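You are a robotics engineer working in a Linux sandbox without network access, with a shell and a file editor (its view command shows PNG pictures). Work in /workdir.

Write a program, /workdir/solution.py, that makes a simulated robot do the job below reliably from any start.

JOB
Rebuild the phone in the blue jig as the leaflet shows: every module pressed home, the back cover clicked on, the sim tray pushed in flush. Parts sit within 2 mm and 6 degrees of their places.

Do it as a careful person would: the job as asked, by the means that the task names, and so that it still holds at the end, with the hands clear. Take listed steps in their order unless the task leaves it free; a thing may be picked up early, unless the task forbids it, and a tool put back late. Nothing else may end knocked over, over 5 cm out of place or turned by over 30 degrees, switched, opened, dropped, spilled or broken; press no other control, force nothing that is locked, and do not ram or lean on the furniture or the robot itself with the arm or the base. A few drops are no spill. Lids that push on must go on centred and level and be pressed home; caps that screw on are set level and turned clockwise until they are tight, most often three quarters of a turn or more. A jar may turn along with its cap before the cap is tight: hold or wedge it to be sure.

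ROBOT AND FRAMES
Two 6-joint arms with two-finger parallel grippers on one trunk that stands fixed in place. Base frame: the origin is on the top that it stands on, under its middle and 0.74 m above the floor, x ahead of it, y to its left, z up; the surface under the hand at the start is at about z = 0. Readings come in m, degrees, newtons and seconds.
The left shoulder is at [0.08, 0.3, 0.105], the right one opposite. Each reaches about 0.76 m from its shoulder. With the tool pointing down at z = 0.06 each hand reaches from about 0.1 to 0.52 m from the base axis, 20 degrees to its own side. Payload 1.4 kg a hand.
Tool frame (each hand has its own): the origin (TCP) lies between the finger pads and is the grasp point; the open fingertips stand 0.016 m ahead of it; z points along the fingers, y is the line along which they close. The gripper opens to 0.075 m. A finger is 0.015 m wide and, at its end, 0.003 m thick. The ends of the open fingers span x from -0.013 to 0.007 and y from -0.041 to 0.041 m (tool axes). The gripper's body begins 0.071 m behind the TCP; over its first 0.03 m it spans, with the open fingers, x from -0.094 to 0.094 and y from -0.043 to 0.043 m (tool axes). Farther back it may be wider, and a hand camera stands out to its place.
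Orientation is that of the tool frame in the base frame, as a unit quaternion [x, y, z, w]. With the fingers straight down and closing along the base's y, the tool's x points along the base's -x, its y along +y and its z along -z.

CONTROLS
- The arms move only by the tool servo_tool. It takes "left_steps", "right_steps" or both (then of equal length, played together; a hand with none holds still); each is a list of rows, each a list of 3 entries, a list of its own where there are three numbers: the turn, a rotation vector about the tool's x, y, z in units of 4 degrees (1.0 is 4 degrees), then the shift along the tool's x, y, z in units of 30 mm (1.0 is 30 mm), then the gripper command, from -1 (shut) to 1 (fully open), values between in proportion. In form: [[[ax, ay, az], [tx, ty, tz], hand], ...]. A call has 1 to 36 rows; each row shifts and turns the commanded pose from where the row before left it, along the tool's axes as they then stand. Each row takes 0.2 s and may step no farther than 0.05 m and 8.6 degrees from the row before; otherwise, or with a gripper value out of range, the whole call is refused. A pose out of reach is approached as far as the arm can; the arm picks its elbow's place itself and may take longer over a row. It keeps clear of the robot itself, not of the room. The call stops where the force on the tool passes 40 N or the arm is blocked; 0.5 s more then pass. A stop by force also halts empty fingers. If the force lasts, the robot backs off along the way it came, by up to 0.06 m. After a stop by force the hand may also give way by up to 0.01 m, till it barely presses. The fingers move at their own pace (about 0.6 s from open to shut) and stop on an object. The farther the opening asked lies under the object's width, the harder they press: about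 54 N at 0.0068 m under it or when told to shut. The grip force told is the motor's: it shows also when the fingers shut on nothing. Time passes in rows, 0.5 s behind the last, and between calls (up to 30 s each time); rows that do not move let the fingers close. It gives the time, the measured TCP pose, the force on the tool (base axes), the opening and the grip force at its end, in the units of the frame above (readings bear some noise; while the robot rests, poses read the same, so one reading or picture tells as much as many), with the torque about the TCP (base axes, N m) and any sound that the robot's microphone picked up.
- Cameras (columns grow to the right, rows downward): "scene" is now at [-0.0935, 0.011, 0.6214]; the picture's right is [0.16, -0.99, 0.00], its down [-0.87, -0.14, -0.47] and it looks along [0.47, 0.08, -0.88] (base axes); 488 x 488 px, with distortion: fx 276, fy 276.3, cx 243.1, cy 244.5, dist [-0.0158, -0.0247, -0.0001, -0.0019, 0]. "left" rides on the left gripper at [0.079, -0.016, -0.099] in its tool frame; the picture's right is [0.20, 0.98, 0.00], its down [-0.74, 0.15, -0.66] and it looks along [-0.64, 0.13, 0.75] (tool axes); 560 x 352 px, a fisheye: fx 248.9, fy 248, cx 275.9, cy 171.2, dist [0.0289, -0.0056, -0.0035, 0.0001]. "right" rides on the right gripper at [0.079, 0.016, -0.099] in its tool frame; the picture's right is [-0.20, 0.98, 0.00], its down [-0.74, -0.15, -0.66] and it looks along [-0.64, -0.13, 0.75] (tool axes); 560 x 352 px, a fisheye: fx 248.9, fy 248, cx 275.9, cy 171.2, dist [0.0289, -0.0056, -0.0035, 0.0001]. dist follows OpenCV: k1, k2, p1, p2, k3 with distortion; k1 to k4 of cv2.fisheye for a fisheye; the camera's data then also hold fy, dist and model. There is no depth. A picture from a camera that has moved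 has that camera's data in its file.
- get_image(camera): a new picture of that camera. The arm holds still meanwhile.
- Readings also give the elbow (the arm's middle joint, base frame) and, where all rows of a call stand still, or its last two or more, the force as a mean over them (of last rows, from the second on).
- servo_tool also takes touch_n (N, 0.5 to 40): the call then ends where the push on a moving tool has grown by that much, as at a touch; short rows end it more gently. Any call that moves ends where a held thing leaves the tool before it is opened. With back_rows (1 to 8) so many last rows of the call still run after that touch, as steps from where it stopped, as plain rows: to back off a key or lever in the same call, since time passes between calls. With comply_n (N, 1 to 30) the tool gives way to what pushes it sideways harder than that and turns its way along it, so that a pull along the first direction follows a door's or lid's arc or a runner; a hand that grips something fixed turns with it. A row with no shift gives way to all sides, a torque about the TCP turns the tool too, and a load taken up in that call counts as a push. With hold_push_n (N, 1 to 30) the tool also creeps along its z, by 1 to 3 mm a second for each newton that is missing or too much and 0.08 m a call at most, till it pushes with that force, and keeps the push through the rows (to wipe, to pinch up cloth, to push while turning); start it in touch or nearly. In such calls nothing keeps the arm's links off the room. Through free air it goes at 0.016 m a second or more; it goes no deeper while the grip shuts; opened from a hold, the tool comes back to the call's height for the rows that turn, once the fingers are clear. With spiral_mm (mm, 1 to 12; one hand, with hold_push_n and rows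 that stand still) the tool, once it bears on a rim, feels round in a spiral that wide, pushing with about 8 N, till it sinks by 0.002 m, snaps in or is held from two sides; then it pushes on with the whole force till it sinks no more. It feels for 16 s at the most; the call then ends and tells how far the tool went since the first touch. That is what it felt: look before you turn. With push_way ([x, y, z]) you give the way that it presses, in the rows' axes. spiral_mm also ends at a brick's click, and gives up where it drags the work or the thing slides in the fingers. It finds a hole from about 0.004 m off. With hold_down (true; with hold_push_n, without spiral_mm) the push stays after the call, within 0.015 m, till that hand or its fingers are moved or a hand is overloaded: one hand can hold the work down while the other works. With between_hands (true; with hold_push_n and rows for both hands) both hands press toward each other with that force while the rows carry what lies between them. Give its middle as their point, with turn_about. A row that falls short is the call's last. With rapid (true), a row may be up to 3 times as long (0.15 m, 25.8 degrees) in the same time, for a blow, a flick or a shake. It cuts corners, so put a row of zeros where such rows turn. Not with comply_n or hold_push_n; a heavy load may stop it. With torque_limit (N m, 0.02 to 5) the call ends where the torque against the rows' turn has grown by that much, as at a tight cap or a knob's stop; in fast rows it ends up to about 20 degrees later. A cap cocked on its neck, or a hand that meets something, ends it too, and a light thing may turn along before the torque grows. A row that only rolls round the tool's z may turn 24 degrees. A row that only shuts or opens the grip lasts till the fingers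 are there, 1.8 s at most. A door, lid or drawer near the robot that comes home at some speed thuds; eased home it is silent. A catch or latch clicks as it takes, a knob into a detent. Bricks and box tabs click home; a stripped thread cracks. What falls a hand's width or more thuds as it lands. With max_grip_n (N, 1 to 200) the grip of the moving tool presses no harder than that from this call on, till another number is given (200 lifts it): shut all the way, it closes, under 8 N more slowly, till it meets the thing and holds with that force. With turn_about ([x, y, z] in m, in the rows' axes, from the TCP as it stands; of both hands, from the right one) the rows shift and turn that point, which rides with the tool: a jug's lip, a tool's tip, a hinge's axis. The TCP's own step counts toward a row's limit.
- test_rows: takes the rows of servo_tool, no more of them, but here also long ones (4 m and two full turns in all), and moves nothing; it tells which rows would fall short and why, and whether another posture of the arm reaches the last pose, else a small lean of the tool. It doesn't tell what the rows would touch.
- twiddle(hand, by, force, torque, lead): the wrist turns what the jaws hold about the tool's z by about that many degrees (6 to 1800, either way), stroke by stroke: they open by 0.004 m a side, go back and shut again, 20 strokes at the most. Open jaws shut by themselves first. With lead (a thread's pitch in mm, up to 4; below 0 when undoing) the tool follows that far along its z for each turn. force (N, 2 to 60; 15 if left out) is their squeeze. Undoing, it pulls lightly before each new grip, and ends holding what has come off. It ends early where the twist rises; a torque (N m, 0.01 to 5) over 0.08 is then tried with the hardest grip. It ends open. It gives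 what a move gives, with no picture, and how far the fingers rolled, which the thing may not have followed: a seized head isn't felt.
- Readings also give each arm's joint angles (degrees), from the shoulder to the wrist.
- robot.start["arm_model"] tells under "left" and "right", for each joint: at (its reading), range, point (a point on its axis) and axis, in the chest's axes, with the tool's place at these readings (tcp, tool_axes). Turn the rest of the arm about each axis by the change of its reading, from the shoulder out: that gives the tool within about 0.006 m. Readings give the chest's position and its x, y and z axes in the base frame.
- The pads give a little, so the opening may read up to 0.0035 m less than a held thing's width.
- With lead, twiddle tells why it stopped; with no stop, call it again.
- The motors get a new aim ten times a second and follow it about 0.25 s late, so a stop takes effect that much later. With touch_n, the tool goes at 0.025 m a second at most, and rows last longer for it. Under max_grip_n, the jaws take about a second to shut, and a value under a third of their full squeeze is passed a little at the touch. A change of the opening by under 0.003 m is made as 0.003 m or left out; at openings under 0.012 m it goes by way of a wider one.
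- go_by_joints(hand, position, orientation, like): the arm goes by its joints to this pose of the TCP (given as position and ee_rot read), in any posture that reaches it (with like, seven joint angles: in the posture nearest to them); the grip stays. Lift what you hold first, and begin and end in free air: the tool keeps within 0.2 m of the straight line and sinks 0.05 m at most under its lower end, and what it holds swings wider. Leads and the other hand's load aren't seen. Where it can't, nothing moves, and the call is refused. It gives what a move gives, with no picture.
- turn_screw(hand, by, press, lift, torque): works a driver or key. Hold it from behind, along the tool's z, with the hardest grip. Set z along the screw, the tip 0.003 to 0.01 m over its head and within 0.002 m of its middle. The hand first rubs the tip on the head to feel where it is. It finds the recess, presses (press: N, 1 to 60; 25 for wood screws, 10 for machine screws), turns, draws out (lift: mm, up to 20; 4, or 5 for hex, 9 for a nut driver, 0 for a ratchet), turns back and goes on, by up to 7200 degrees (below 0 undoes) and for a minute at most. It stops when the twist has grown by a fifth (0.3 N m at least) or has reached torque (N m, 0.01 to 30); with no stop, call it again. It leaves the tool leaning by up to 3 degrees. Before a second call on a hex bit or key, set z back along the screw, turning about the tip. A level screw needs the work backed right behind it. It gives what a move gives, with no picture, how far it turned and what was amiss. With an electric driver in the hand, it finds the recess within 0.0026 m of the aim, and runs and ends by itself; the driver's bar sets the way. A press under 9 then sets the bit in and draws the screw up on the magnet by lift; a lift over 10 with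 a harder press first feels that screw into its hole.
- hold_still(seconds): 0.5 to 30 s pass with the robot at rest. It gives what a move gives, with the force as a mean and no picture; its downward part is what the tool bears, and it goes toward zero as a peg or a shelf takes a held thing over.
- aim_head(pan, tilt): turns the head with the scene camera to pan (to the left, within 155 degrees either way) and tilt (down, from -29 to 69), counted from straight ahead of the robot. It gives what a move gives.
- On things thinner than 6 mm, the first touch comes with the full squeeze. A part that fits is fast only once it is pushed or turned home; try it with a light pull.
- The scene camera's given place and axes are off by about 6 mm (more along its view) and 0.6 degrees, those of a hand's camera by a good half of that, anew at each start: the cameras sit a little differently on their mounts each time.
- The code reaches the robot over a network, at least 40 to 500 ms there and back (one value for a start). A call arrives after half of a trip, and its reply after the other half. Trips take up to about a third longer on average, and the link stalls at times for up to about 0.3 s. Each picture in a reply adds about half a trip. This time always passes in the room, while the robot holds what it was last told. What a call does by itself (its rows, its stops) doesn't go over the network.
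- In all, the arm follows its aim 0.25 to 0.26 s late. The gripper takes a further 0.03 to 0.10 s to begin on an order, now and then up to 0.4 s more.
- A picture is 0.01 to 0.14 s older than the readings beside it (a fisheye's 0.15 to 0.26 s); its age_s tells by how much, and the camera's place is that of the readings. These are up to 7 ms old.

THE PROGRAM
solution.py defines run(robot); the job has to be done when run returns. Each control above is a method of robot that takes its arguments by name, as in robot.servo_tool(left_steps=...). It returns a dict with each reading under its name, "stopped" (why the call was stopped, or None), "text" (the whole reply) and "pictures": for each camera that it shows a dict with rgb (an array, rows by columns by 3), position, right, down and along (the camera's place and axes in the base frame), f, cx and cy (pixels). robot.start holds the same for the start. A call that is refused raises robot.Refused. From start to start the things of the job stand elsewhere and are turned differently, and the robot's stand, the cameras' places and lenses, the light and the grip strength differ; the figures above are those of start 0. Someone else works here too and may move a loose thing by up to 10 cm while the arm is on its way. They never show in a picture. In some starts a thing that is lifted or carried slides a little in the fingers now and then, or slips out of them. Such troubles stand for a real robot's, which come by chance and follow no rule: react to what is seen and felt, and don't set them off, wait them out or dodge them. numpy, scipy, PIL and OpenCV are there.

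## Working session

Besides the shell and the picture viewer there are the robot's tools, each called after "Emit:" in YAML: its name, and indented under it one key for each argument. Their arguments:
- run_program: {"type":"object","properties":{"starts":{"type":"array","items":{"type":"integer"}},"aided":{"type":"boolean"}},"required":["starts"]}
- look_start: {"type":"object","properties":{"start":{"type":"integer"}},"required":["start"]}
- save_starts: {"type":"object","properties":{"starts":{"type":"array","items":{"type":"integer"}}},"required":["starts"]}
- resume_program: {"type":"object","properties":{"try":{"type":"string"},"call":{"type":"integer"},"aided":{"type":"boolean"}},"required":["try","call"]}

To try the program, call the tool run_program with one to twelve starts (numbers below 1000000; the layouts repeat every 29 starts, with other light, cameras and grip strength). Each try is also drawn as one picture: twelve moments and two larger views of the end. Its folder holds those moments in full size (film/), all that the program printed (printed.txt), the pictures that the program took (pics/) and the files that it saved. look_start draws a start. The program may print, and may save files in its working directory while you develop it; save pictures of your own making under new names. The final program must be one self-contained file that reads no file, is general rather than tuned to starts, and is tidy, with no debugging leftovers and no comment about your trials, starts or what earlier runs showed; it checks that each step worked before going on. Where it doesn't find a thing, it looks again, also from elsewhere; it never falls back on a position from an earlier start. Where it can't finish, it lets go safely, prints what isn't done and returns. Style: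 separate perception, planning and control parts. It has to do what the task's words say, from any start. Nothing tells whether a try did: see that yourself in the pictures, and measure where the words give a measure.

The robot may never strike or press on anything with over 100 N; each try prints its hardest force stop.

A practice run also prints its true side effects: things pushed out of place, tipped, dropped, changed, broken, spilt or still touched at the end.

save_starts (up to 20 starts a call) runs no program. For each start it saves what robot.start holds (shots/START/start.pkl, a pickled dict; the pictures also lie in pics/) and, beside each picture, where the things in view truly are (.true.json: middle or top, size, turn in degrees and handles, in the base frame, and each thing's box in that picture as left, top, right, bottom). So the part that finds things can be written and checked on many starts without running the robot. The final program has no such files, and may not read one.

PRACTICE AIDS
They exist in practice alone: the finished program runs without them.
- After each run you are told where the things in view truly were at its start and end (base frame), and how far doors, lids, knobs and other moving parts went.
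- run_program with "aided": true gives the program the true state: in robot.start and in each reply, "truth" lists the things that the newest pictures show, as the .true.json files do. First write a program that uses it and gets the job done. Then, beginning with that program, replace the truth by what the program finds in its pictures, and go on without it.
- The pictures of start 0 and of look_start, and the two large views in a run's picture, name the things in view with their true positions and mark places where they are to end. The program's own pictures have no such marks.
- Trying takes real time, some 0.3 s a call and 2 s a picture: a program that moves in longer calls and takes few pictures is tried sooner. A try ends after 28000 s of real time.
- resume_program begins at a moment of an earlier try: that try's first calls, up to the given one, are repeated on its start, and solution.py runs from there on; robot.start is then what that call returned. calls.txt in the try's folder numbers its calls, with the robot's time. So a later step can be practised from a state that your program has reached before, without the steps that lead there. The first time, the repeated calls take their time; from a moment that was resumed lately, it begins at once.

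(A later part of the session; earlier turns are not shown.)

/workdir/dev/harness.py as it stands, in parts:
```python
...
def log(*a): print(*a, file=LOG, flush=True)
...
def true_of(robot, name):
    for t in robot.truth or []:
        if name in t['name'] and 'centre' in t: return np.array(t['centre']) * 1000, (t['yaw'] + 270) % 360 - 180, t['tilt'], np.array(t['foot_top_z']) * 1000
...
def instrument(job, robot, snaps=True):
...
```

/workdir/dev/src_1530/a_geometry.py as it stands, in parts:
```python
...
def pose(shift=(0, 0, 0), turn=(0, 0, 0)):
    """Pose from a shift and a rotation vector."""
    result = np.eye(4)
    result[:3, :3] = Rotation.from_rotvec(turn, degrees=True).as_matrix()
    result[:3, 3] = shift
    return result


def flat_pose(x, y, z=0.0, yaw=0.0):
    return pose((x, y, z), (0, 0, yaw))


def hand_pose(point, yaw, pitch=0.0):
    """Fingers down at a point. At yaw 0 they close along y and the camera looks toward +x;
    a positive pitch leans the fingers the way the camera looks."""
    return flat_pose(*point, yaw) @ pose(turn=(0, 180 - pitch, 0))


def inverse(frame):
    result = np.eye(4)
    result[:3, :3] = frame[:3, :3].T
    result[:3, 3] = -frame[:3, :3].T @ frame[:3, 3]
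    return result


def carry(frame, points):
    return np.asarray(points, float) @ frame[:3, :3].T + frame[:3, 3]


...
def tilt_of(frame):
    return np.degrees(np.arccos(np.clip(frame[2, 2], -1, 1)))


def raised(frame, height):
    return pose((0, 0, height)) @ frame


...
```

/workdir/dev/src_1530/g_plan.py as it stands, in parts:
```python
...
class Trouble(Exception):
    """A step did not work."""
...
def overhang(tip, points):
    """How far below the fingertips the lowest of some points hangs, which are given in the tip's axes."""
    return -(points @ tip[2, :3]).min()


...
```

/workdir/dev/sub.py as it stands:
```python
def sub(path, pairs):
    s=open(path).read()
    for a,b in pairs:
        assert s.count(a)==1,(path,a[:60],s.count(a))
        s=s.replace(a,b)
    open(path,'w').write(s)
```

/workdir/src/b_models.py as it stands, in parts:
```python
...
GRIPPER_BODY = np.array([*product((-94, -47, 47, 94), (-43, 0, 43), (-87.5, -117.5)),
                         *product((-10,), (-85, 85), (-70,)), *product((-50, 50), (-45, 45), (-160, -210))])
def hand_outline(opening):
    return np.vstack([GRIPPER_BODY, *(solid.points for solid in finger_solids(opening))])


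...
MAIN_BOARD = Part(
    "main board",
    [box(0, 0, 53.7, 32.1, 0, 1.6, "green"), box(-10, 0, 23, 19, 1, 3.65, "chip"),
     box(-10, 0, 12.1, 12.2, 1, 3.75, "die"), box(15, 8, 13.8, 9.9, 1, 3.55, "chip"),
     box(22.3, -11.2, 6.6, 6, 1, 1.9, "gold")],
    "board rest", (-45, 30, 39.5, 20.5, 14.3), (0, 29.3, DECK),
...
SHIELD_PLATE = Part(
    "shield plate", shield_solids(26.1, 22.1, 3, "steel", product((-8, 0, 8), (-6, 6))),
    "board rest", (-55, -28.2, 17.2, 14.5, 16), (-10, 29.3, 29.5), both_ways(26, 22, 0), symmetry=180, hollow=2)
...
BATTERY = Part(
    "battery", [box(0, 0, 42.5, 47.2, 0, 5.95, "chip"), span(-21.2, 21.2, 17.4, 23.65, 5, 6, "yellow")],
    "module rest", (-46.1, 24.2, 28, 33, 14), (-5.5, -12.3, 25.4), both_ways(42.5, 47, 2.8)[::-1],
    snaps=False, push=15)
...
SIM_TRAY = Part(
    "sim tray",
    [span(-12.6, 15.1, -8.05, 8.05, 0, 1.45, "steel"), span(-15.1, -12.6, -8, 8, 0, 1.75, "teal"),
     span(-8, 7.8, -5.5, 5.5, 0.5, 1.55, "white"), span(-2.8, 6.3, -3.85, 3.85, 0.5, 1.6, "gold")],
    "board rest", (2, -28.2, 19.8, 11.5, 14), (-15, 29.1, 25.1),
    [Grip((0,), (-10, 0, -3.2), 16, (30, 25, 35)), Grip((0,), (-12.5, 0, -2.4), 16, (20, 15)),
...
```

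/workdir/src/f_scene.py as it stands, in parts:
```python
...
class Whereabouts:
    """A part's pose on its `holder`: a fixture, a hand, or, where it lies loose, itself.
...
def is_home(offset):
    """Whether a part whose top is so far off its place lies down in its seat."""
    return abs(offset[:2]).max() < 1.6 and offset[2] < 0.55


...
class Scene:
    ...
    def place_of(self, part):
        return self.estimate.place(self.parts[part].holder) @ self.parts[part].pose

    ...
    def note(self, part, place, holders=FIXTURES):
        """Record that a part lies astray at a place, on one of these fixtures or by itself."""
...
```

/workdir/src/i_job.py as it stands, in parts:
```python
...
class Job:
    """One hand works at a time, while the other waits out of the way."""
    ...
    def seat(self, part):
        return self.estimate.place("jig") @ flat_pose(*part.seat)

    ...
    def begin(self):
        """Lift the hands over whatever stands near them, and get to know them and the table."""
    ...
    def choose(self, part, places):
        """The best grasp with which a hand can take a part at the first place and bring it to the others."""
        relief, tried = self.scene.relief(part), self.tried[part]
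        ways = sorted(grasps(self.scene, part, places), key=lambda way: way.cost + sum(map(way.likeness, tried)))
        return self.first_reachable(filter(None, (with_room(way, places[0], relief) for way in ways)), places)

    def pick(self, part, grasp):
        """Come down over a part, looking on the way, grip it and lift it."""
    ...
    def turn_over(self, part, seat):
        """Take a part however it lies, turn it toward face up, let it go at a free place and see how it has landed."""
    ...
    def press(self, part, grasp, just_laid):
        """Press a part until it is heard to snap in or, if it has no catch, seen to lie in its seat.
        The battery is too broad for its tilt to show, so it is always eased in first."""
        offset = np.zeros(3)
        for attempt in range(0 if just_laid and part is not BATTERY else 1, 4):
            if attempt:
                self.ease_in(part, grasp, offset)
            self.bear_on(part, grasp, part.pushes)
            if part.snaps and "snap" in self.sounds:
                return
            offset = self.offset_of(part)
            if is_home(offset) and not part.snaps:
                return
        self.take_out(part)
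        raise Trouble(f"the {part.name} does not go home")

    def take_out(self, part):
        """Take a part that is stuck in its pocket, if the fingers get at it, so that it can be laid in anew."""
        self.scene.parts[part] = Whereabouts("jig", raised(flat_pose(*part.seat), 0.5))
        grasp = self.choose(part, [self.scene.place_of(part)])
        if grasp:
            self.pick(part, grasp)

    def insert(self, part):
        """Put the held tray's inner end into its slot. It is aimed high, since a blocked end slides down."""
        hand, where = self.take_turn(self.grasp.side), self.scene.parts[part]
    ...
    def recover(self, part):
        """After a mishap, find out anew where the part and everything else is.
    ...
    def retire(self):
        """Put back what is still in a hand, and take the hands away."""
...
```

```bash
cd /workdir && PYTHONPATH=dev python - <<'EOF'
from sub import sub
sub('src/i_job.py', [
('''            if is_home(offset) and not part.snaps:
                return
        self.take_out(part)
        raise Trouble(f"the {part.name} does not go home")

    def take_out(self, part):
        """Take a part that is stuck in its pocket, if the fingers get at it, so that it can be laid in anew."""
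        self.scene.parts[part] = Whereabouts("jig", raised(flat_pose(*part.seat), 0.5))
        grasp = self.choose(part, [self.scene.place_of(part)])
        if grasp:
            self.pick(part, grasp)
''', '''            if is_home(offset) and not part.snaps:
                return
            if (attempt == 3 or attempt and offset[2] > 1.5) and self.take_out(part, offset):
                break
        raise Trouble(f"the {part.name} does not go home")

    def take_out(self, part, offset):
        """Take a part that is stuck off its place, to lay it in anew. Returns whether the fingers get at it."""
        self.scene.parts[part] = Whereabouts("jig", flat_pose(*part.seat + offset.clip((-9, -9, 0.5), (9, 9, 2.5))))
        grasp = self.choose(part, [self.scene.place_of(part), self.seat(part)])
        if grasp:
            self.pick(part, grasp)
        return grasp is not None
''')])
EOF
cat > dev/exp25.py <<'EOF'
WANT = {}
def leanings(part, grasp):
    load, hand, found = carry(inverse(grasp.pose), part.skin), hand_outline(grasp.opening), []
    for pitch in range(-70, 71, 5):
        tip = hand_pose((0, 0, 0), 0, pitch)
        height = max(overhang(tip, load) + WANT['fall'], overhang(tip, GRIPPER_BODY) + 7, overhang(tip, hand) + 2)
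        fall, tilt = height - overhang(tip, load), tilt_of(tip @ inverse(grasp.pose))
        cost = 3 * abs(tilt - WANT['tilt']) + abs(fall - WANT['fall']) + 0.2 * abs(pitch)
        found.append((cost, raised(tip, height)))
    return sorted(found, key=lambda entry: entry[0])[:1]
def main(robot):
    job = Job(robot); instrument(job, robot, snaps=False); job.begin(); S = job.scene
    number = int(os.getcwd().split('start')[-1]); rng = np.random.default_rng(number)
    part = [SHIELD_PLATE, SIM_TRAY, MAIN_BOARD, BATTERY][number % 4]; name = 'phone battery' if part is BATTERY else part.name
    real_find = job.find
    def find(part, centre):
        robot.hold_still(seconds=0.5); c, yaw, tilt, _ = true_of(robot, name)
        if 10 < tilt < 170 or c[2] > 6: return real_find(part, c * (1, 1, 0))
        S.note(part, flat_pose(c[0], c[1], part.size[2] / 2, yaw - 180 * (tilt > 90)) @ pose(turn=(180 * (tilt > 90), 0, 0)) @ inverse(part.centre))
    job.find = find; t0 = time.time(); bad = 0
    for k in range(14):
        turn = rng.choice([40, 50, 60, 70]); WANT.update(fall=rng.choice([25, 35, 45, 60]), tilt=turn if tilt_of(S.place_of(part)) < 90 else 180 - turn)
        try:
            job.tried[part].clear(); job.turn_over(part, job.seat(part))
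        except job.mishaps as t:
            log('TROUBLE', t); bad += 1
            if bad > 2: break
            try: job.find = real_find; job.recover(part); job.find = find
            except job.mishaps as t: break
        if time.time() - t0 > 800: break
    job.retire()
EOF
./build.sh exp25
```

```text
(no output)
```

Emit:
run_program:
  starts: [261,262,263,264,265,266,267,268]
  aided: true

```text
start 261: the program ran to its end; ended at 184 s after 99 calls; force stops 0; side effects: none; picture: runs/048_start261/film.png
truly, at the start (base frame, m): earpiece middle [0.332, 0.247, 0.017], turned -90.0 degrees; phone battery middle [0.162, -0.096, 0.017], turned -91.0 degrees; loaded sim tray middle [0.274, 0.221, 0.015], turned -90.0 degrees; main board middle [0.227, 0.279, 0.016], turned -90.0 degrees; shield plate middle [0.217, 0.221, 0.015], turned -90.0 degrees; radio shield middle [0.332, 0.209, 0.015], turned -90.0 degrees; large camera middle [0.29, 0.285, 0.018], turned -90.0 degrees; small camera middle [0.332, 0.285, 0.018], turned -90.0 degrees; port board middle [0.162, -0.162, 0.016], turned -91.0 degrees; loudspeaker middle [0.221, -0.163, 0.017], turned -91.0 degrees; link strip middle [0.268, -0.118, 0.017], turned -91.0 degrees; back cover middle [0.314, 0.092, 0.004], turned 84.0 degrees; thumb nut middle [0.378, 0.44, 0.015], turned 90.0 degrees; board rest middle [0.272, 0.249, 0.008], turned -90.0 degrees; thumb nut middle [0.318, 0.44, 0.015], turned 90.0 degrees; beeper middle [0.262, 0.444, 0.014], turned -90.0 degrees
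truly, at the end (base frame, m): earpiece middle [0.332, 0.247, 0.017], turned -90.0 degrees; vibration motor middle [0.222, -0.123, 0.017], turned -91.0 degrees; phone battery middle [0.162, -0.096, 0.017], turned -91.0 degrees; loaded sim tray middle [0.366, 0.091, 0.001], turned -95.0 degrees; main board middle [0.227, 0.279, 0.016], turned -90.0 degrees; shield plate middle [0.217, 0.221, 0.015], turned -90.0 degrees; radio shield middle [0.332, 0.209, 0.015], turned -90.0 degrees; small camera middle [0.332, 0.285, 0.018], turned -90.0 degrees; port board middle [0.162, -0.162, 0.016], turned -91.0 degrees; loudspeaker middle [0.221, -0.163, 0.017], turned -91.0 degrees; link strip middle [0.268, -0.118, 0.017], turned -91.0 degrees; back cover middle [0.314, 0.092, 0.004], turned 84.0 degrees; board rest middle [0.272, 0.249, 0.008], turned -90.0 degrees; coin battery middle [0.232, 0.444, 0.016], turned -90.0 degrees; beeper middle [0.262, 0.444, 0.014], turned -90.0 degrees; thumb nut middle [0.318, 0.44, 0.015], turned 90.0 degrees

start 262: the program ran to its end; ended at 371 s after 189 calls; force stops 0; side effects: none; picture: runs/048_start262/film.png
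truly, at the start (base frame, m): earpiece middle [0.404, 0.253, 0.017], turned -88.0 degrees; vibration motor middle [0.353, -0.192, 0.017], turned -74.0 degrees; phone battery middle [0.288, -0.184, 0.017], turned -74.0 degrees; loaded sim tray middle [0.347, 0.225, 0.015], turned -88.0 degrees; main board middle [0.299, 0.282, 0.016], turned -88.0 degrees; shield plate middle [0.29, 0.224, 0.015], turned -88.0 degrees; radio shield middle [0.406, 0.215, 0.015], turned -88.0 degrees; large camera middle [0.361, 0.29, 0.018], turned -88.0 degrees; small camera middle [0.403, 0.291, 0.018], turned -88.0 degrees; port board middle [0.307, -0.247, 0.016], turned -74.0 degrees; loudspeaker middle [0.364, -0.231, 0.017], turned -74.0 degrees; link strip middle [0.395, -0.174, 0.017], turned -74.0 degrees; back cover middle [0.416, 0.036, 0.004], turned -89.0 degrees; board rest middle [0.344, 0.253, 0.008], turned -88.0 degrees; thumb nut middle [0.418, 0.39, 0.015], turned 90.0 degrees; beeper middle [0.362, 0.394, 0.014], turned -90.0 degrees
truly, at the end (base frame, m): earpiece middle [0.404, 0.253, 0.017], turned -88.0 degrees; vibration motor middle [0.353, -0.192, 0.017], turned -74.0 degrees; phone battery middle [0.288, -0.184, 0.017], turned -74.0 degrees; loaded sim tray middle [0.347, 0.225, 0.015], turned -88.0 degrees; main board middle [0.213, 0.017, 0.002], turned -24.0 degrees; shield plate middle [0.29, 0.224, 0.015], turned -88.0 degrees; radio shield middle [0.406, 0.215, 0.015], turned -88.0 degrees; large camera middle [0.361, 0.29, 0.018], turned -88.0 degrees; small camera middle [0.403, 0.291, 0.018], turned -88.0 degrees; port board middle [0.307, -0.247, 0.016], turned -74.0 degrees; loudspeaker middle [0.364, -0.231, 0.017], turned -74.0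 degrees; link strip middle [0.395, -0.174, 0.017], turned -74.0 degrees; back cover middle [0.416, 0.036, 0.004], turned -89.0 degrees; socket clamp middle [0.272, 0.408, 0.016], turned -90.0 degrees; coin battery middle [0.332, 0.394, 0.016], turned -90.0 degrees; beeper middle [0.362, 0.394, 0.014], turned -90.0 degrees

start 263: the program ran to its end; ended at 636 s after 298 calls; force stops 0; side effects: none; picture: runs/048_start263/film.png
truly, at the start (base frame, m): earpiece middle [0.297, 0.223, 0.017], turned -86.0 degrees; phone battery middle [0.169, -0.181, 0.017], turned -76.0 degrees; loaded sim tray middle [0.241, 0.193, 0.015], turned -86.0 degrees; main board middle [0.19, 0.247, 0.016], turned -86.0 degrees; shield plate middle [0.184, 0.189, 0.015], turned -86.0 degrees; radio shield middle [0.299, 0.185, 0.015], turned -86.0 degrees; large camera middle [0.252, 0.258, 0.018], turned -86.0 degrees; small camera middle [0.294, 0.261, 0.018], turned -86.0 degrees; port board middle [0.187, -0.245, 0.016], turned -76.0 degrees; loudspeaker middle [0.244, -0.23, 0.017], turned -76.0 degrees; link strip middle [0.277, -0.174, 0.017], turned -76.0 degrees; back cover middle [0.44, -0.028, 0.004], turned 59.0 degrees; thumb nut middle [0.418, 0.39, 0.015], turned 90.0 degrees; beeper middle [0.362, 0.394, 0.014], turned -90.0 degrees; coin battery middle [0.332, 0.394, 0.016], turned -90.0 degrees; thumb nut middle [0.478, 0.39, 0.015], turned 90.0 degrees
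truly, at the end (base frame, m): earpiece middle [0.297, 0.223, 0.017], turned -86.0 degrees; vibration motor middle [0.234, -0.192, 0.017], turned -76.0 degrees; phone battery middle [0.167, -0.125, 0.007], turned 120.0 degrees; loaded sim tray middle [0.241, 0.193, 0.015], turned -86.0 degrees; main board middle [0.19, 0.247, 0.016], turned -86.0 degrees; shield plate middle [0.184, 0.189, 0.015], turned -86.0 degrees; radio shield middle [0.299, 0.185, 0.015], turned -86.0 degrees; large camera middle [0.252, 0.258, 0.018], turned -86.0 degrees; small camera middle [0.294, 0.261, 0.018], turned -86.0 degrees; port board middle [0.187, -0.245, 0.016], turned -76.0 degrees; loudspeaker middle [0.244, -0.23, 0.017], turned -76.0 degrees; link strip middle [0.277, -0.174, 0.017], turned -76.0 degrees; back cover middle [0.44, -0.028, 0.004], turned 59.0 degrees; socket clamp middle [0.272, 0.408, 0.016], turned -90.0 degrees; board rest middle [0.237, 0.22, 0.008], turned -86.0 degrees; chip rest middle [0.308, 0.44, 0.01], turned -90.0 degrees

start 264: the program ran to its end; ended at 558 s after 361 calls; force stops 0; side effects: none; picture: runs/048_start264/film.png
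truly, at the start (base frame, m): earpiece middle [0.358, 0.204, 0.017], turned -82.0 degrees; vibration motor middle [0.366, -0.199, 0.017], turned -86.0 degrees; phone battery middle [0.305, -0.177, 0.017], turned -86.0 degrees; loaded sim tray middle [0.304, 0.17, 0.015], turned -82.0 degrees; main board middle [0.25, 0.221, 0.016], turned -82.0 degrees; shield plate middle [0.248, 0.163, 0.015], turned -82.0 degrees; radio shield middle [0.363, 0.166, 0.015], turned -82.0 degrees; large camera middle [0.311, 0.236, 0.018], turned -82.0 degrees; small camera middle [0.353, 0.241, 0.018], turned -82.0 degrees; port board middle [0.31, -0.243, 0.016], turned -86.0 degrees; loudspeaker middle [0.369, -0.239, 0.017], turned -86.0 degrees; link strip middle [0.412, -0.19, 0.017], turned -86.0 degrees; back cover middle [0.178, -0.081, 0.004], turned -83.0 degrees; thumb nut middle [0.418, 0.39, 0.015], turned 90.0 degrees; beeper middle [0.362, 0.394, 0.014], turned -90.0 degrees; coin battery middle [0.332, 0.394, 0.016], turned -90.0 degrees
truly, at the end (base frame, m): earpiece middle [0.358, 0.204, 0.017], turned -82.0 degrees; vibration motor middle [0.366, -0.199, 0.017], turned -86.0 degrees; phone battery middle [0.305, -0.177, 0.017], turned -86.0 degrees; loaded sim tray middle [0.304, 0.17, 0.015], turned -82.0 degrees; main board middle [0.25, 0.221, 0.016], turned -82.0 degrees; shield plate middle [0.439, 0.067, 0.002], turned 83.0 degrees; radio shield middle [0.363, 0.166, 0.015], turned -82.0 degrees; large camera middle [0.311, 0.236, 0.018], turned -82.0 degrees; port board middle [0.31, -0.243, 0.016], turned -86.0 degrees; loudspeaker middle [0.369, -0.239, 0.017], turned -86.0 degrees; link strip middle [0.412, -0.19, 0.017], turned -86.0 degrees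; back cover middle [0.178, -0.08, 0.004], turned -83.0 degrees; socket clamp middle [0.272, 0.408, 0.016], turned -90.0 degrees; coin battery middle [0.332, 0.394, 0.016], turned -90.0 degrees; chip rest middle [0.308, 0.44, 0.01], turned -90.0 degrees; flash drive middle [0.324, 0.458, 0.016], turned -90.0 degrees

start 265: the program ran to its end; ended at 299 s after 201 calls; force stops 0; side effects: none; picture: runs/048_start265/film.png
truly, at the start (base frame, m): earpiece middle [0.407, 0.189, 0.017], turned -76.0 degrees; vibration motor middle [0.27, -0.243, 0.017], turned -82.0 degrees; phone battery middle [0.207, -0.225, 0.017], turned -82.0 degrees; loaded sim tray middle [0.357, 0.15, 0.015], turned -76.0 degrees; main board middle [0.298, 0.195, 0.016], turned -76.0 degrees; shield plate middle [0.302, 0.136, 0.015], turned -76.0 degrees; radio shield middle [0.417, 0.153, 0.015], turned -76.0 degrees; large camera middle [0.357, 0.216, 0.018], turned -76.0 degrees; small camera middle [0.398, 0.226, 0.018], turned -76.0 degrees; port board middle [0.217, -0.291, 0.016], turned -82.0 degrees; loudspeaker middle [0.275, -0.283, 0.017], turned -82.0 degrees; link strip middle [0.314, -0.231, 0.017], turned -82.0 degrees; back cover middle [0.392, -0.051, 0.004], turned 77.0 degrees; thumb nut middle [0.368, 0.34, 0.015], turned 90.0 degrees; thumb nut middle [0.428, 0.34, 0.015], turned 90.0 degrees; beeper middle [0.312, 0.344, 0.014], turned -90.0 degrees
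truly, at the end (base frame, m): earpiece middle [0.407, 0.189, 0.017], turned -76.0 degrees; vibration motor middle [0.27, -0.243, 0.017], turned -82.0 degrees; phone battery middle [0.207, -0.225, 0.017], turned -82.0 degrees; loaded sim tray middle [0.181, 0.058, 0.001], turned 89.0 degrees; main board middle [0.298, 0.195, 0.016], turned -76.0 degrees; shield plate middle [0.302, 0.136, 0.015], turned -76.0 degrees; radio shield middle [0.417, 0.153, 0.015], turned -76.0 degrees; large camera middle [0.357, 0.216, 0.018], turned -76.0 degrees; small camera middle [0.398, 0.226, 0.018], turned -76.0 degrees; port board middle [0.217, -0.291, 0.016], turned -82.0 degrees; loudspeaker middle [0.275, -0.283, 0.017], turned -82.0 degrees; link strip middle [0.314, -0.231, 0.017], turned -82.0 degrees; back cover middle [0.392, -0.051, 0.004], turned 77.0 degrees; socket clamp middle [0.222, 0.358, 0.016], turned -90.0 degrees; coin battery middle [0.282, 0.344, 0.016], turned -90.0 degrees; hard disk middle [0.31, 0.42, 0.056], turned 0.0 degrees

start 266: the program ran to its end; ended at 532 s after 296 calls; force stops 0; side effects: none; picture: runs/048_start266/film.png
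truly, at the start (base frame, m): earpiece middle [0.372, 0.288, 0.017], turned -108.0 degrees; vibration motor middle [0.249, -0.127, 0.017], turned -70.0 degrees; phone battery middle [0.183, -0.124, 0.017], turned -70.0 degrees; loaded sim tray middle [0.309, 0.281, 0.015], turned -108.0 degrees; main board middle [0.282, 0.35, 0.016], turned -108.0 degrees; shield plate middle [0.255, 0.298, 0.015], turned -108.0 degrees; radio shield middle [0.361, 0.252, 0.015], turned -108.0 degrees; large camera middle [0.344, 0.337, 0.018], turned -108.0 degrees; small camera middle [0.384, 0.324, 0.018], turned -108.0 degrees; port board middle [0.207, -0.185, 0.016], turned -70.0 degrees; loudspeaker middle [0.263, -0.165, 0.017], turned -70.0 degrees; link strip middle [0.29, -0.106, 0.017], turned -70.0 degrees; back cover middle [0.424, 0.022, 0.004], turned 86.0 degrees; board rest middle [0.316, 0.308, 0.008], turned -108.0 degrees; thumb nut middle [0.418, 0.44, 0.015], turned 90.0 degrees; beeper middle [0.362, 0.444, 0.014], turned -90.0 degrees
truly, at the end (base frame, m): vibration motor middle [0.249, -0.127, 0.017], turned -70.0 degrees; phone battery middle [0.183, -0.124, 0.017], turned -70.0 degrees; loaded sim tray middle [0.309, 0.281, 0.015], turned -108.0 degrees; main board middle [0.152, 0.074, 0.002], turned 10.0 degrees; shield plate middle [0.255, 0.298, 0.015], turned -108.0 degrees; radio shield middle [0.361, 0.252, 0.015], turned -108.0 degrees; port board middle [0.207, -0.185, 0.016], turned -70.0 degrees; loudspeaker middle [0.263, -0.165, 0.017], turned -70.0 degrees; link strip middle [0.29, -0.106, 0.017], turned -70.0 degrees; back cover middle [0.424, 0.022, 0.004], turned 86.0 degrees; board rest middle [0.316, 0.308, 0.008], turned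 -108.0 degrees; socket clamp middle [0.272, 0.458, 0.016], turned -90.0 degrees; chip rest middle [0.308, 0.49, 0.01], turned -90.0 degrees; flash drive middle [0.324, 0.508, 0.016], turned -90.0 degrees; processor middle [0.266, 0.53, 0.017], turned -90.0 degrees; module rest middle [0.235, -0.13, 0.007], turned -70.0 degrees

start 267: the program ran to its end; ended at 416 s after 184 calls; force stops 0; side effects: none; picture: runs/048_start267/film.png
truly, at the start (base frame, m): earpiece middle [0.29, 0.242, 0.017], turned -71.0 degrees; phone battery middle [0.139, -0.156, 0.017], turned -73.0 degrees; loaded sim tray middle [0.244, 0.198, 0.015], turned -71.0 degrees; main board middle [0.181, 0.237, 0.016], turned -71.0 degrees; shield plate middle [0.191, 0.179, 0.015], turned -71.0 degrees; radio shield middle [0.303, 0.206, 0.015], turned -71.0 degrees; large camera middle [0.238, 0.264, 0.018], turned -71.0 degrees; small camera middle [0.278, 0.278, 0.018], turned -71.0 degrees; port board middle [0.16, -0.218, 0.016], turned -73.0 degrees; loudspeaker middle [0.216, -0.201, 0.017], turned -73.0 degrees; link strip middle [0.246, -0.143, 0.017], turned -73.0 degrees; back cover middle [0.415, 0.139, 0.004], turned -83.0 degrees; thumb nut middle [0.368, 0.39, 0.015], turned 90.0 degrees; thumb nut middle [0.428, 0.39, 0.015], turned 90.0 degrees; beeper middle [0.312, 0.394, 0.014], turned -90.0 degrees; coin battery middle [0.282, 0.394, 0.016], turned -90.0 degrees
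truly, at the end (base frame, m): vibration motor middle [0.204, -0.162, 0.017], turned -73.0 degrees; phone battery middle [0.446, -0.01, 0.021], turned -117.0 degrees; loaded sim tray middle [0.244, 0.198, 0.015], turned -71.0 degrees; main board middle [0.181, 0.237, 0.016], turned -71.0 degrees; shield plate middle [0.191, 0.179, 0.015], turned -71.0 degrees; radio shield middle [0.303, 0.206, 0.015], turned -71.0 degrees; port board middle [0.16, -0.218, 0.016], turned -73.0 degrees; loudspeaker middle [0.216, -0.201, 0.017], turned -73.0 degrees; link strip middle [0.246, -0.143, 0.017], turned -73.0 degrees; back cover middle [0.415, 0.139, 0.004], turned -83.0 degrees; socket clamp middle [0.222, 0.408, 0.016], turned -90.0 degrees; coin battery middle [0.282, 0.394, 0.016], turned -90.0 degrees; hard disk middle [0.31, 0.47, 0.056], turned 0.0 degrees; chip rest middle [0.258, 0.44, 0.01], turned -90.0 degrees; board rest middle [0.233, 0.224, 0.008], turned -71.0 degrees; flash drive middle [0.274, 0.458, 0.016], turned -90.0 degrees

start 268: the program ran to its end; ended at 550 s after 348 calls; force stops 0; side effects: none; picture: runs/048_start268/film.png
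truly, at the start (base frame, m): earpiece middle [0.383, 0.307, 0.017], turned -124.0 degrees; vibration motor middle [0.369, -0.035, 0.017], turned -86.0 degrees; phone battery middle [0.308, -0.013, 0.017], turned -86.0 degrees; loaded sim tray middle [0.32, 0.318, 0.015], turned -124.0 degrees; main board middle [0.314, 0.392, 0.016], turned -124.0 degrees; shield plate middle [0.273, 0.349, 0.015], turned -124.0 degrees; radio shield middle [0.362, 0.276, 0.015], turned -124.0 degrees; large camera middle [0.369, 0.362, 0.018], turned -124.0 degrees; small camera middle [0.404, 0.339, 0.018], turned -124.0 degrees; port board middle [0.313, -0.079, 0.016], turned -86.0 degrees; loudspeaker middle [0.372, -0.075, 0.017], turned -86.0 degrees; link strip middle [0.415, -0.026, 0.017], turned -86.0 degrees; back cover middle [0.443, 0.123, 0.004], turned 54.0 degrees; board rest middle [0.334, 0.342, 0.008], turned -124.0 degrees; open phone frame middle [0.318, 0.12, 0.026], turned -90.0 degrees; thumb nut middle [0.418, 0.49, 0.015], turned 90.0 degrees
truly, at the end (base frame, m): vibration motor middle [0.369, -0.035, 0.017], turned -86.0 degrees; phone battery middle [0.308, -0.013, 0.017], turned -86.0 degrees; loaded sim tray middle [0.32, 0.318, 0.015], turned -124.0 degrees; main board middle [0.314, 0.392, 0.016], turned -124.0 degrees; shield plate middle [0.22, 0.118, 0.002], turned -90.0 degrees; radio shield middle [0.362, 0.276, 0.015], turned -124.0 degrees; port board middle [0.313, -0.079, 0.016], turned -86.0 degrees; loudspeaker middle [0.372, -0.075, 0.017], turned -86.0 degrees; link strip middle [0.415, -0.026, 0.017], turned -86.0 degrees; back cover middle [0.443, 0.123, 0.004], turned 54.0 degrees; board rest middle [0.334, 0.342, 0.008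], turned -124.0 degrees; socket clamp middle [0.272, 0.508, 0.016], turned -90.0 degrees; open phone frame middle [0.318, 0.12, 0.026], turned -90.0 degrees; chip rest middle [0.308, 0.54, 0.01], turned -90.0 degrees; flash drive middle [0.324, 0.558, 0.016], turned -90.0 degrees; hard disk middle [0.36, 0.57, 0.056], turned 0.0 degrees
```

```bash
cd /workdir; sed -i 's/prev\[p\]\[.tilt.\]>25/prev[p]["tilt"]>15/' dev/t88.py; OMP_NUM_THREADS=1 python dev/t88.py 048 | awk '{print $3,$4,$6,$8,$10,$12,$16}' | sort -k1,2 -k3n | awk '{k=$1" "$2; if(k!=p){printf "\n%s: ",k; p=k}; printf "[t%s h%s ->%s f%s] ",$3,$4,$5,$6}'; echo; grep -H TROUBLE runs/048*/log.txt | sed -e 's/runs.048_start//' -e 's/.log.txt:TROUBLE//' | cut -c1-150
```

```text
loaded sim: [ttilt hfoot ->-> ffwd] [ttilt hfoot ->-> ffwd] [ttilt hfoot ->-> ffwd] 
main board: [t40 h21 ->0 f6] [t40 h29 ->0 f11] [t41 h32 ->0 f8] [t46 h59 ->0 f16] [t49 h25 ->0 f23] [t50 h42 ->0 f52] [t59 h58 ->180 f74] [t70 h32 ->0 f35] [t70 h55 ->0 f44] [t70 h56 ->180 f71] [t71 h57 ->180 f80] [t110 h22 ->180 f31] [t110 h30 ->180 f38] [t110 h41 ->178 f48] [t120 h31 ->0 f42] [t120 h42 ->6 f53] [t120 h57 ->0 f83] [t130 h31 ->180 f19] 
phone batter: [t39 h24 ->0 f16] [t40 h25 ->0 f21] [t40 h29 ->0 f16] [t40 h31 ->0 f16] [t49 h21 ->0 f15] [t50 h21 ->0 f17] [t50 h43 ->90 f49] [t60 h29 ->0 f42] [t60 h42 ->180 f51] [t60 h56 ->180 f67] [t70 h31 ->0 f28] [t110 h33 ->180 f26] [t120 h20 ->180 f30] [t120 h42 ->174 f42] [t123 h58 ->8 f53] [t130 h31 ->180 f35] [t130 h32 ->180 f30] [t130 h56 ->0 f86] 
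shield plate: [t39 h30 ->0 f14] [t59 h42 ->0 f18] [t59 h57 ->180 f44] [t60 h29 ->0 f15] [t69 h21 ->0 f11] [t69 h21 ->0 f9] [t70 h19 ->0 f12] [t70 h28 ->0 f13] [t70 h39 ->180 f4] [t110 h20 ->180 f13] [t110 h29 ->180 f17] [t110 h40 ->180 f21] [t111 h56 ->180 f28] [t120 h20 ->180 f17] [t120 h54 ->0 f41] [t121 h53 ->180 f32] [t130 h41 ->180 f28] [t130 h41 ->180 f28] [t130 h44 ->180 f28] [t131 h20 ->180 f14] [t131 h41 ->180 f23] [t140 h20 ->180 f7] [t140 h21 ->180 f8] [t140 h41 ->180 f14] 
261 the left hand did not get through: stopped in row 3 (left hand): the held thing left the tool; the commanded pose is now the measured one
261 the left hand did not get through: stopped in row 12 (left hand): the held thing left the tool; the commanded pose is now the measured one
261 the left hand did not get through: stopped in row 14 (left hand): the held thing left the tool; the commanded pose is now the measured one
262 the main board is not where it was
262 the fingers missed the main board
262 the fingers missed the main board
263 the right hand did not get through: stopped in row 4 (right hand): the held thing left the tool; the commanded pose is now the measured one
264 the fingers missed the shield plate
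264 the left hand did not get through: stopped in row 21 (left hand): the held thing left the tool; the commanded pose is now the measured one
265 the fingers missed the sim tray
265 the fingers missed the sim tray
265 the fingers missed the sim tray
266 the fingers missed the main board
267 the fingers missed the battery
267 no hand can take the battery where it lies
267 something is in the right hand's way
268 the fingers missed the shield plate
268 the fingers missed the shield plate
```

```bash
cd /workdir && for r in 261 262 264 265 266 267 268; do echo "--- $r"; awk '/ pick /{p=$0; sub(/ cost.*/,"",p); sub(/== @[0-9]+ pick/,"",p); g=""} /^L[0-9]/{l=$0; sub(/.*tip /,"",l)} /max_grip_n/{g=$0; sub(/.*F=/,"F=",g)} /^held off/{ok=ok" ok("substr(p,length(p)-17)")"} /TROUBLE/{print "  ", substr($0,9,40),"|",p,"|",l,"|",g} END{print ok}' runs/048_start$r/log.txt | sed -e 's/  */ /g' -e 's/pitch /p/g' -e 's/yaw /y/g' | cut -c1-330; done
```

```text
--- 261
 the left hand did not get through: stopp | sim tray left y180 p-25 | [ 4.3 -0.5 4.6] TRUE [332. -43. 1.] 7 tilt 0 | F=[2.4, -3.9, 0.4] op=15.0 gf=13.0 
 the left hand did not get through: stopp | sim tray left y-180 p-25 | [4.5 0.1 4.1] TRUE [333. -44. 1.] 7 tilt 0 | F=[-0.3, 0.7, -0.1] op=15.0 gf=14.6 
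 the left hand did not get through: stopp | sim tray left y-90 p25 | [ 0.1 -4.1 4.5] TRUE [387. 170. 1.] 68 tilt 0 | F=[3.8, -0.6, 0.1] op=29.4 gf=10.2 
 ok( y-90 p-25) ok( y180 p-25) ok(y-180 p-25) ok(t y-90 p25)
--- 262
 the main board is not where it was | main board right y-90 p-25 | [0.2 4.1 9.6] TRUE [170. 110. 2.] -108 tilt 0 | 
 the fingers missed the main board | main board right y-90 p-25 | [0.4 4.6 4.6] TRUE [209. 4. 2.] 66 tilt 0 | F=[-4.1, -2.1, 1.7] op=22.2 gf=13.2 
 the fingers missed the main board | main board right y-90 p-25 | [0.3 5.2 6.7] TRUE [212. 14. 2.] 66 tilt 0 | F=[-3.3, -2.6, 6.1] op=46.9 gf=5.1 
 ok( y-90 p-35) ok(t y180 p25) ok( y-90 p-35) ok(y-180 p-35) ok( y-90 p-35)
--- 264
 the fingers missed the shield plate | shield plate left y-180 p25 | [-2.6 -4. 7.4] TRUE [188. 32. 2.] 32 tilt 180 | F=[-0.5, -1.9, 16.5] op=0.0 gf=26.6 
 the left hand did not get through: stopp | shield plate left y-90 p25 | [-0.7 -4.4 4.4] TRUE [456. 39. 2.] 59 tilt 0 | F=[-1.0, 0.3, 0.4] op=25.2 gf=13.6 
 ok(t y90 p-35) ok( y-90 p-25) ok( y-90 p-25) ok( y180 p-35) ok( y180 p-35) ok(ht y-0 p35) ok(ht y-0 p35) ok( y-180 p35) ok(t y-90 p25) ok(t y-90 p25) ok(t y90 p-25) ok(t y90 p-25) ok(t y-90 p25)
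--- 265
 the fingers missed the sim tray | sim tray left y180 p25 | [-4.9 -1.1 6.8] TRUE [181. 58. 1.] 179 tilt 180 | F=[0.0, -2.5, 10.4] op=0.2 gf=1.2 
 the fingers missed the sim tray | sim tray left y180 p25 | [-5.3 -0.9 6.7] TRUE [181. 58. 1.] 179 tilt 180 | F=[0.0, -1.3, 10.7] op=0.0 gf=24.5 
 the fingers missed the sim tray | sim tray left y180 p25 | [-5.4 -0.1 6.5] TRUE [181. 58. 1.] 179 tilt 180 | F=[-3.6, -2.4, 11.2] op=0.0 gf=45.8 
 ok(left y0 p0) ok( y-90 p-25)
--- 266
 the fingers missed the main board | main board left y0 p25 | [-3.9 -2.4 7.9] TRUE [192. 11. 2.] 20 tilt 180 | F=[-3.1, 0.0, 16.4] op=14.9 gf=9.1 
 ok( y-90 p-35) ok(t y90 p-25) ok(t y90 p-25) ok(eft y0 p25) ok( y-90 p-25) ok(y-180 p-35) ok( y-90 p-35) ok(eft y0 p25) ok(ft y-0 p35) ok(ft y90 p35) ok(t y180 p25) ok(t y-90 p35) ok(t y90 p-35)
--- 267
 the fingers missed the battery | battery right y180 p-35 | [4.4 0.3 4.5] TRUE [445. -10. 21.] -27 tilt 90 | F=[3.4, 4.5, 0.0] op=44.4 gf=14.6 
 no hand can take the battery where it li | battery right y180 p-35 | [4.4 0.3 4.5] TRUE [445. -10. 21.] -27 tilt 90 | F=[3.4, 4.5, 0.0] op=44.4 gf=14.6 
 something is in the right hand's way | battery right y-90 p35 | [ 0.5 3.3 38.3] TRUE [446. -10. 21.] -27 tilt 90 | 
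 ok( y-90 p-35) ok( y-90 p-35) ok(t y-90 p35) ok(t y-90 p25) ok(ght y-0 p0)
--- 268
 the fingers missed the shield plate | shield plate left y0 p25 | [-4.3 -3.2 7.4] TRUE [186. 140. 2.] -151 tilt 180 | F=[-3.7, -3.2, 23.3] op=0.0 gf=1.3 
 the fingers missed the shield plate | shield plate left y-90 p25 | [-5.3 -0.6 7.1] TRUE [219. 210. 2.] -88 tilt 180 | F=[-2.7, -1.1, 22.5] op=0.0 gf=3.4 
 ok( y-90 p-35) ok(eft y0 p35) ok(eft y0 p25) ok(ft y-0 p35) ok(ft y-0 p35) ok( y-180 p35) ok(ft y-0 p35) ok(ft y-0 p35) ok(ft y90 p35) ok(ft y90 p35) ok(ft y90 p35) ok(ft y90 p35)
```

```bash
cd /workdir && grep -B22 -m1 "TROUBLE" runs/048_start268/log.txt | sed -e 's/ wall .*//' -e 's/array//g' -e 's/  */ /g' | cut -c1-200; grep -h -o "the [a-z]* [a-z]* leant[^']*" runs/048*/log.txt | sort | uniq -c; grep -n "def wrist" -A8 src/*.py; python - <<'EOF'
import pickle,numpy as np
from scipy.spatial.transform import Rotation
np.set_printoptions(suppress=True,precision=2,linewidth=200)
for s in (264,265,266,268):
    rec=pickle.load(open('/workdir/runs/048_start%d/rec.pkl'%s,'rb'))['rec']
    for n,(name,k,r) in enumerate(rec):
        if k.get('max_grip_n')==15 and 'left_steps' in k and r['left_force'][2]>9 and 'max_grip_n' not in rec[n-1][1]:
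            R=Rotation.from_quat(r['left_ee_rot']).as_matrix(); print(s,n,np.array(r['left_position'])*1000,'x',R[:,0],'z',R[:,2],r['left_joint angles'],r['left_force'],r['left_torque'])
    print([(t['name'],t['centre'][:2]) for t in r.get('truth') or rec[0][2]['truth'] if 'frame' in t['name'] and 'phone' in t['name'] or 'board rest' in t['name'] or 'cover' in t['name']])
EOF
```

```text
L13 shi m0.74 s1.2 jump [-0.3 -0.4 0.6] tip [-4.5 -3.1 7.7] TRUE [186. 140. 2.] -151 tilt 180
 #76 servo left rows 2 t=114.0 F=[-3.6, 0.1, 22.1] op=32.3 gf=0.1 
MISS 1 [1. 3.2]
 #77 servo left rows 2 t=115.1 F=[-5.7, 0.0, 22.8] op=32.3 gf=0.1 
MISS 2 [1. 3.2]
 #78 servo left rows 2 t=116.3 F=[-5.8, 0.1, 23.0] op=32.3 gf=0.0 
MISS 3 [1.1 3. ]
 #79 servo left rows 2 t=117.4 F=[-6.0, 0.7, 23.7] op=32.3 gf=0.1 
MISS 4 [1.1 2.8]
 #80 servo left rows 2 t=118.6 F=[-4.7, 0.4, 24.1] op=32.3 gf=0.1 
MISS 5 [1.1 2.9]
 #81 servo left rows 2 t=119.8 F=[-4.9, 0.0, 23.0] op=32.3 gf=0.0 
 #82 servo left rows 2 t=120.9 F=[-4.5, -0.5, 24.0] op=32.3 gf=0.0 
MISS 7 [0.8 3.2]
 #83 servo left rows 2 t=122.1 F=[-4.0, -0.7, 24.2] op=32.3 gf=0.0 
 #84 picture 14 left
L14 shi m0.74 s1.8 jump [-0.2 -0.2 0.9] tip [-4.3 -3.2 7.4] TRUE [186. 140. 2.] -151 tilt 180
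 #85 servo left rows 5 t=124.4 F=[-6.8, 1.2, 30.5] op=32.1 gf=0.0 
 #86 servo left rows 4 {'max_grip_n': 15.0} t=126.4 F=[-5.7, -7.1, 21.2] op=4.3 gf=0.1 
 #87 servo left rows 4 {'max_grip_n': 15.0} t=128.0 F=[-4.5, -3.0, 23.2] op=0.0 gf=2.1 
 #88 servo left rows 4 {'max_grip_n': 15.0} t=129.6 F=[-3.7, -3.2, 23.3] op=0.0 gf=1.3 
 #89 servo left rows 1 t=130.7 F=[-5.5, 0.6, 24.4] op=31.6 gf=0.1 
TROUBLE the fingers missed the shield plate
src/e_estimate.py:35:    def wrist(self, angles):
src/e_estimate.py-36-        return (self.links(angles)[4] @ [*self.points[4], 1])[..., :3]
src/e_estimate.py-37-
src/e_estimate.py-38-    def solve(self, goals, seed=None):
src/e_estimate.py-39-        """Angles that put the tool at the goals, limits aside; nan where there are none."""
src/e_estimate.py-40-        shape, goals = np.shape(goals)[:-2], np.reshape(goals, (-1, 4, 4))
src/e_estimate.py-41-        angles = np.zeros((len(goals), 6)) + (self.ELBOW_UP if seed is None else seed)
src/e_estimate.py-42-        if seed is None:
src/e_estimate.py-43-            reach = goals[:, :3, 3] - self.points[0]
264 210 [193.4  22.9  21.3] x [-0.79 -0.44  0.43] z [-0.34 -0.26 -0.9 ] [43.4, 17.7, 0.0, 117.3, 49.4, 64.5, 72.6] [-2.9, 0.7, 18.5] [0.83, -1.81, 0.05]
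[('back cover', [0.178, -0.08])]
265 86 [179.6  47.3  19.9] x [-0.91  0.09  0.4 ] z [-0.41 -0.04 -0.91] [47.8, 25.6, 0.0, 105.9, 63.5, 71.0, 40.5] [1.4, -4.1, 10.2] [-0.14, -0.77, -0.2]
265 141 [180.3  46.5  19.6] x [-0.91  0.09  0.4 ] z [-0.41 -0.04 -0.91] [47.7, 25.8, 0.0, 105.8, 63.3, 70.8, 40.3] [0.0, -1.3, 10.7] [-0.15, -0.72, 0.03]
265 196 [181.   49.8  19.6] x [-0.91  0.09  0.4 ] z [-0.41 -0.03 -0.91] [47.4, 25.7, 0.0, 105.8, 63.8, 71.3, 40.0] [-4.6, 1.4, 9.4] [-0.23, -0.54, -0.23]
[('back cover', [0.392, -0.051])]
266 100 [199.5  16.1  22.8] x [-0.82 -0.34  0.46] z [-0.45 -0.11 -0.89] [44.9, 29.2, 0.0, 101.5, 64.5, 66.6, 63.6] [-0.6, -3.0, 16.4] [0.64, -1.73, -0.04]
[('back cover', [0.424, 0.022]), ('board rest', [0.316, 0.308])]
268 85 [193.7 132.1  18.1] x [-0.8  -0.4   0.44] z [-0.36 -0.25 -0.9 ] [25.2, 9.5, 0.0, 129.3, 54.7, 67.5, 50.0] [-5.7, -7.1, 21.2] [1.02, -1.93, -0.6]
268 213 [221.4 198.3  20.3] x [-0.9   0.01  0.44] z [-0.44 -0.05 -0.9 ] [19.0, 19.4, 0.0, 117.1, 67.5, 79.1, 16.6] [-1.7, -3.0, 21.2] [-0.2, -2.35, -0.13]
[('back cover', [0.443, 0.123]), ('board rest', [0.334, 0.342]), ('open phone frame', [0.318, 0.12])]
```

```bash
cd /workdir && ls runs/048_start265/film; python -c "
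from PIL import Image
import glob
f=sorted(glob.glob('runs/048_start265/film/*'))
print(Image.open(f[0]).size)
"; sed -n '84,88p;139,142p;194,197p' runs/048_start265/calls.txt | cut -c1-100
```

```text
00_0s.png
01_13s.png
02_36s.png
03_55s.png
04_81s.png
05_98s.png
06_124s.png
07_142s.png
08_179s.png
09_212s.png
10_262s.png
11_299s.png
(640, 400)
84 119.9 s servo_tool
85 120.0 s get_image
86 122.0 s servo_tool
87 123.6 s servo_tool
88 125.1 s servo_tool
139 205.4 s servo_tool
140 205.5 s get_image
141 207.5 s servo_tool
142 209.1 s servo_tool
194 287.5 s servo_tool
195 287.7 s get_image
196 289.4 s servo_tool
197 290.9 s servo_tool
```

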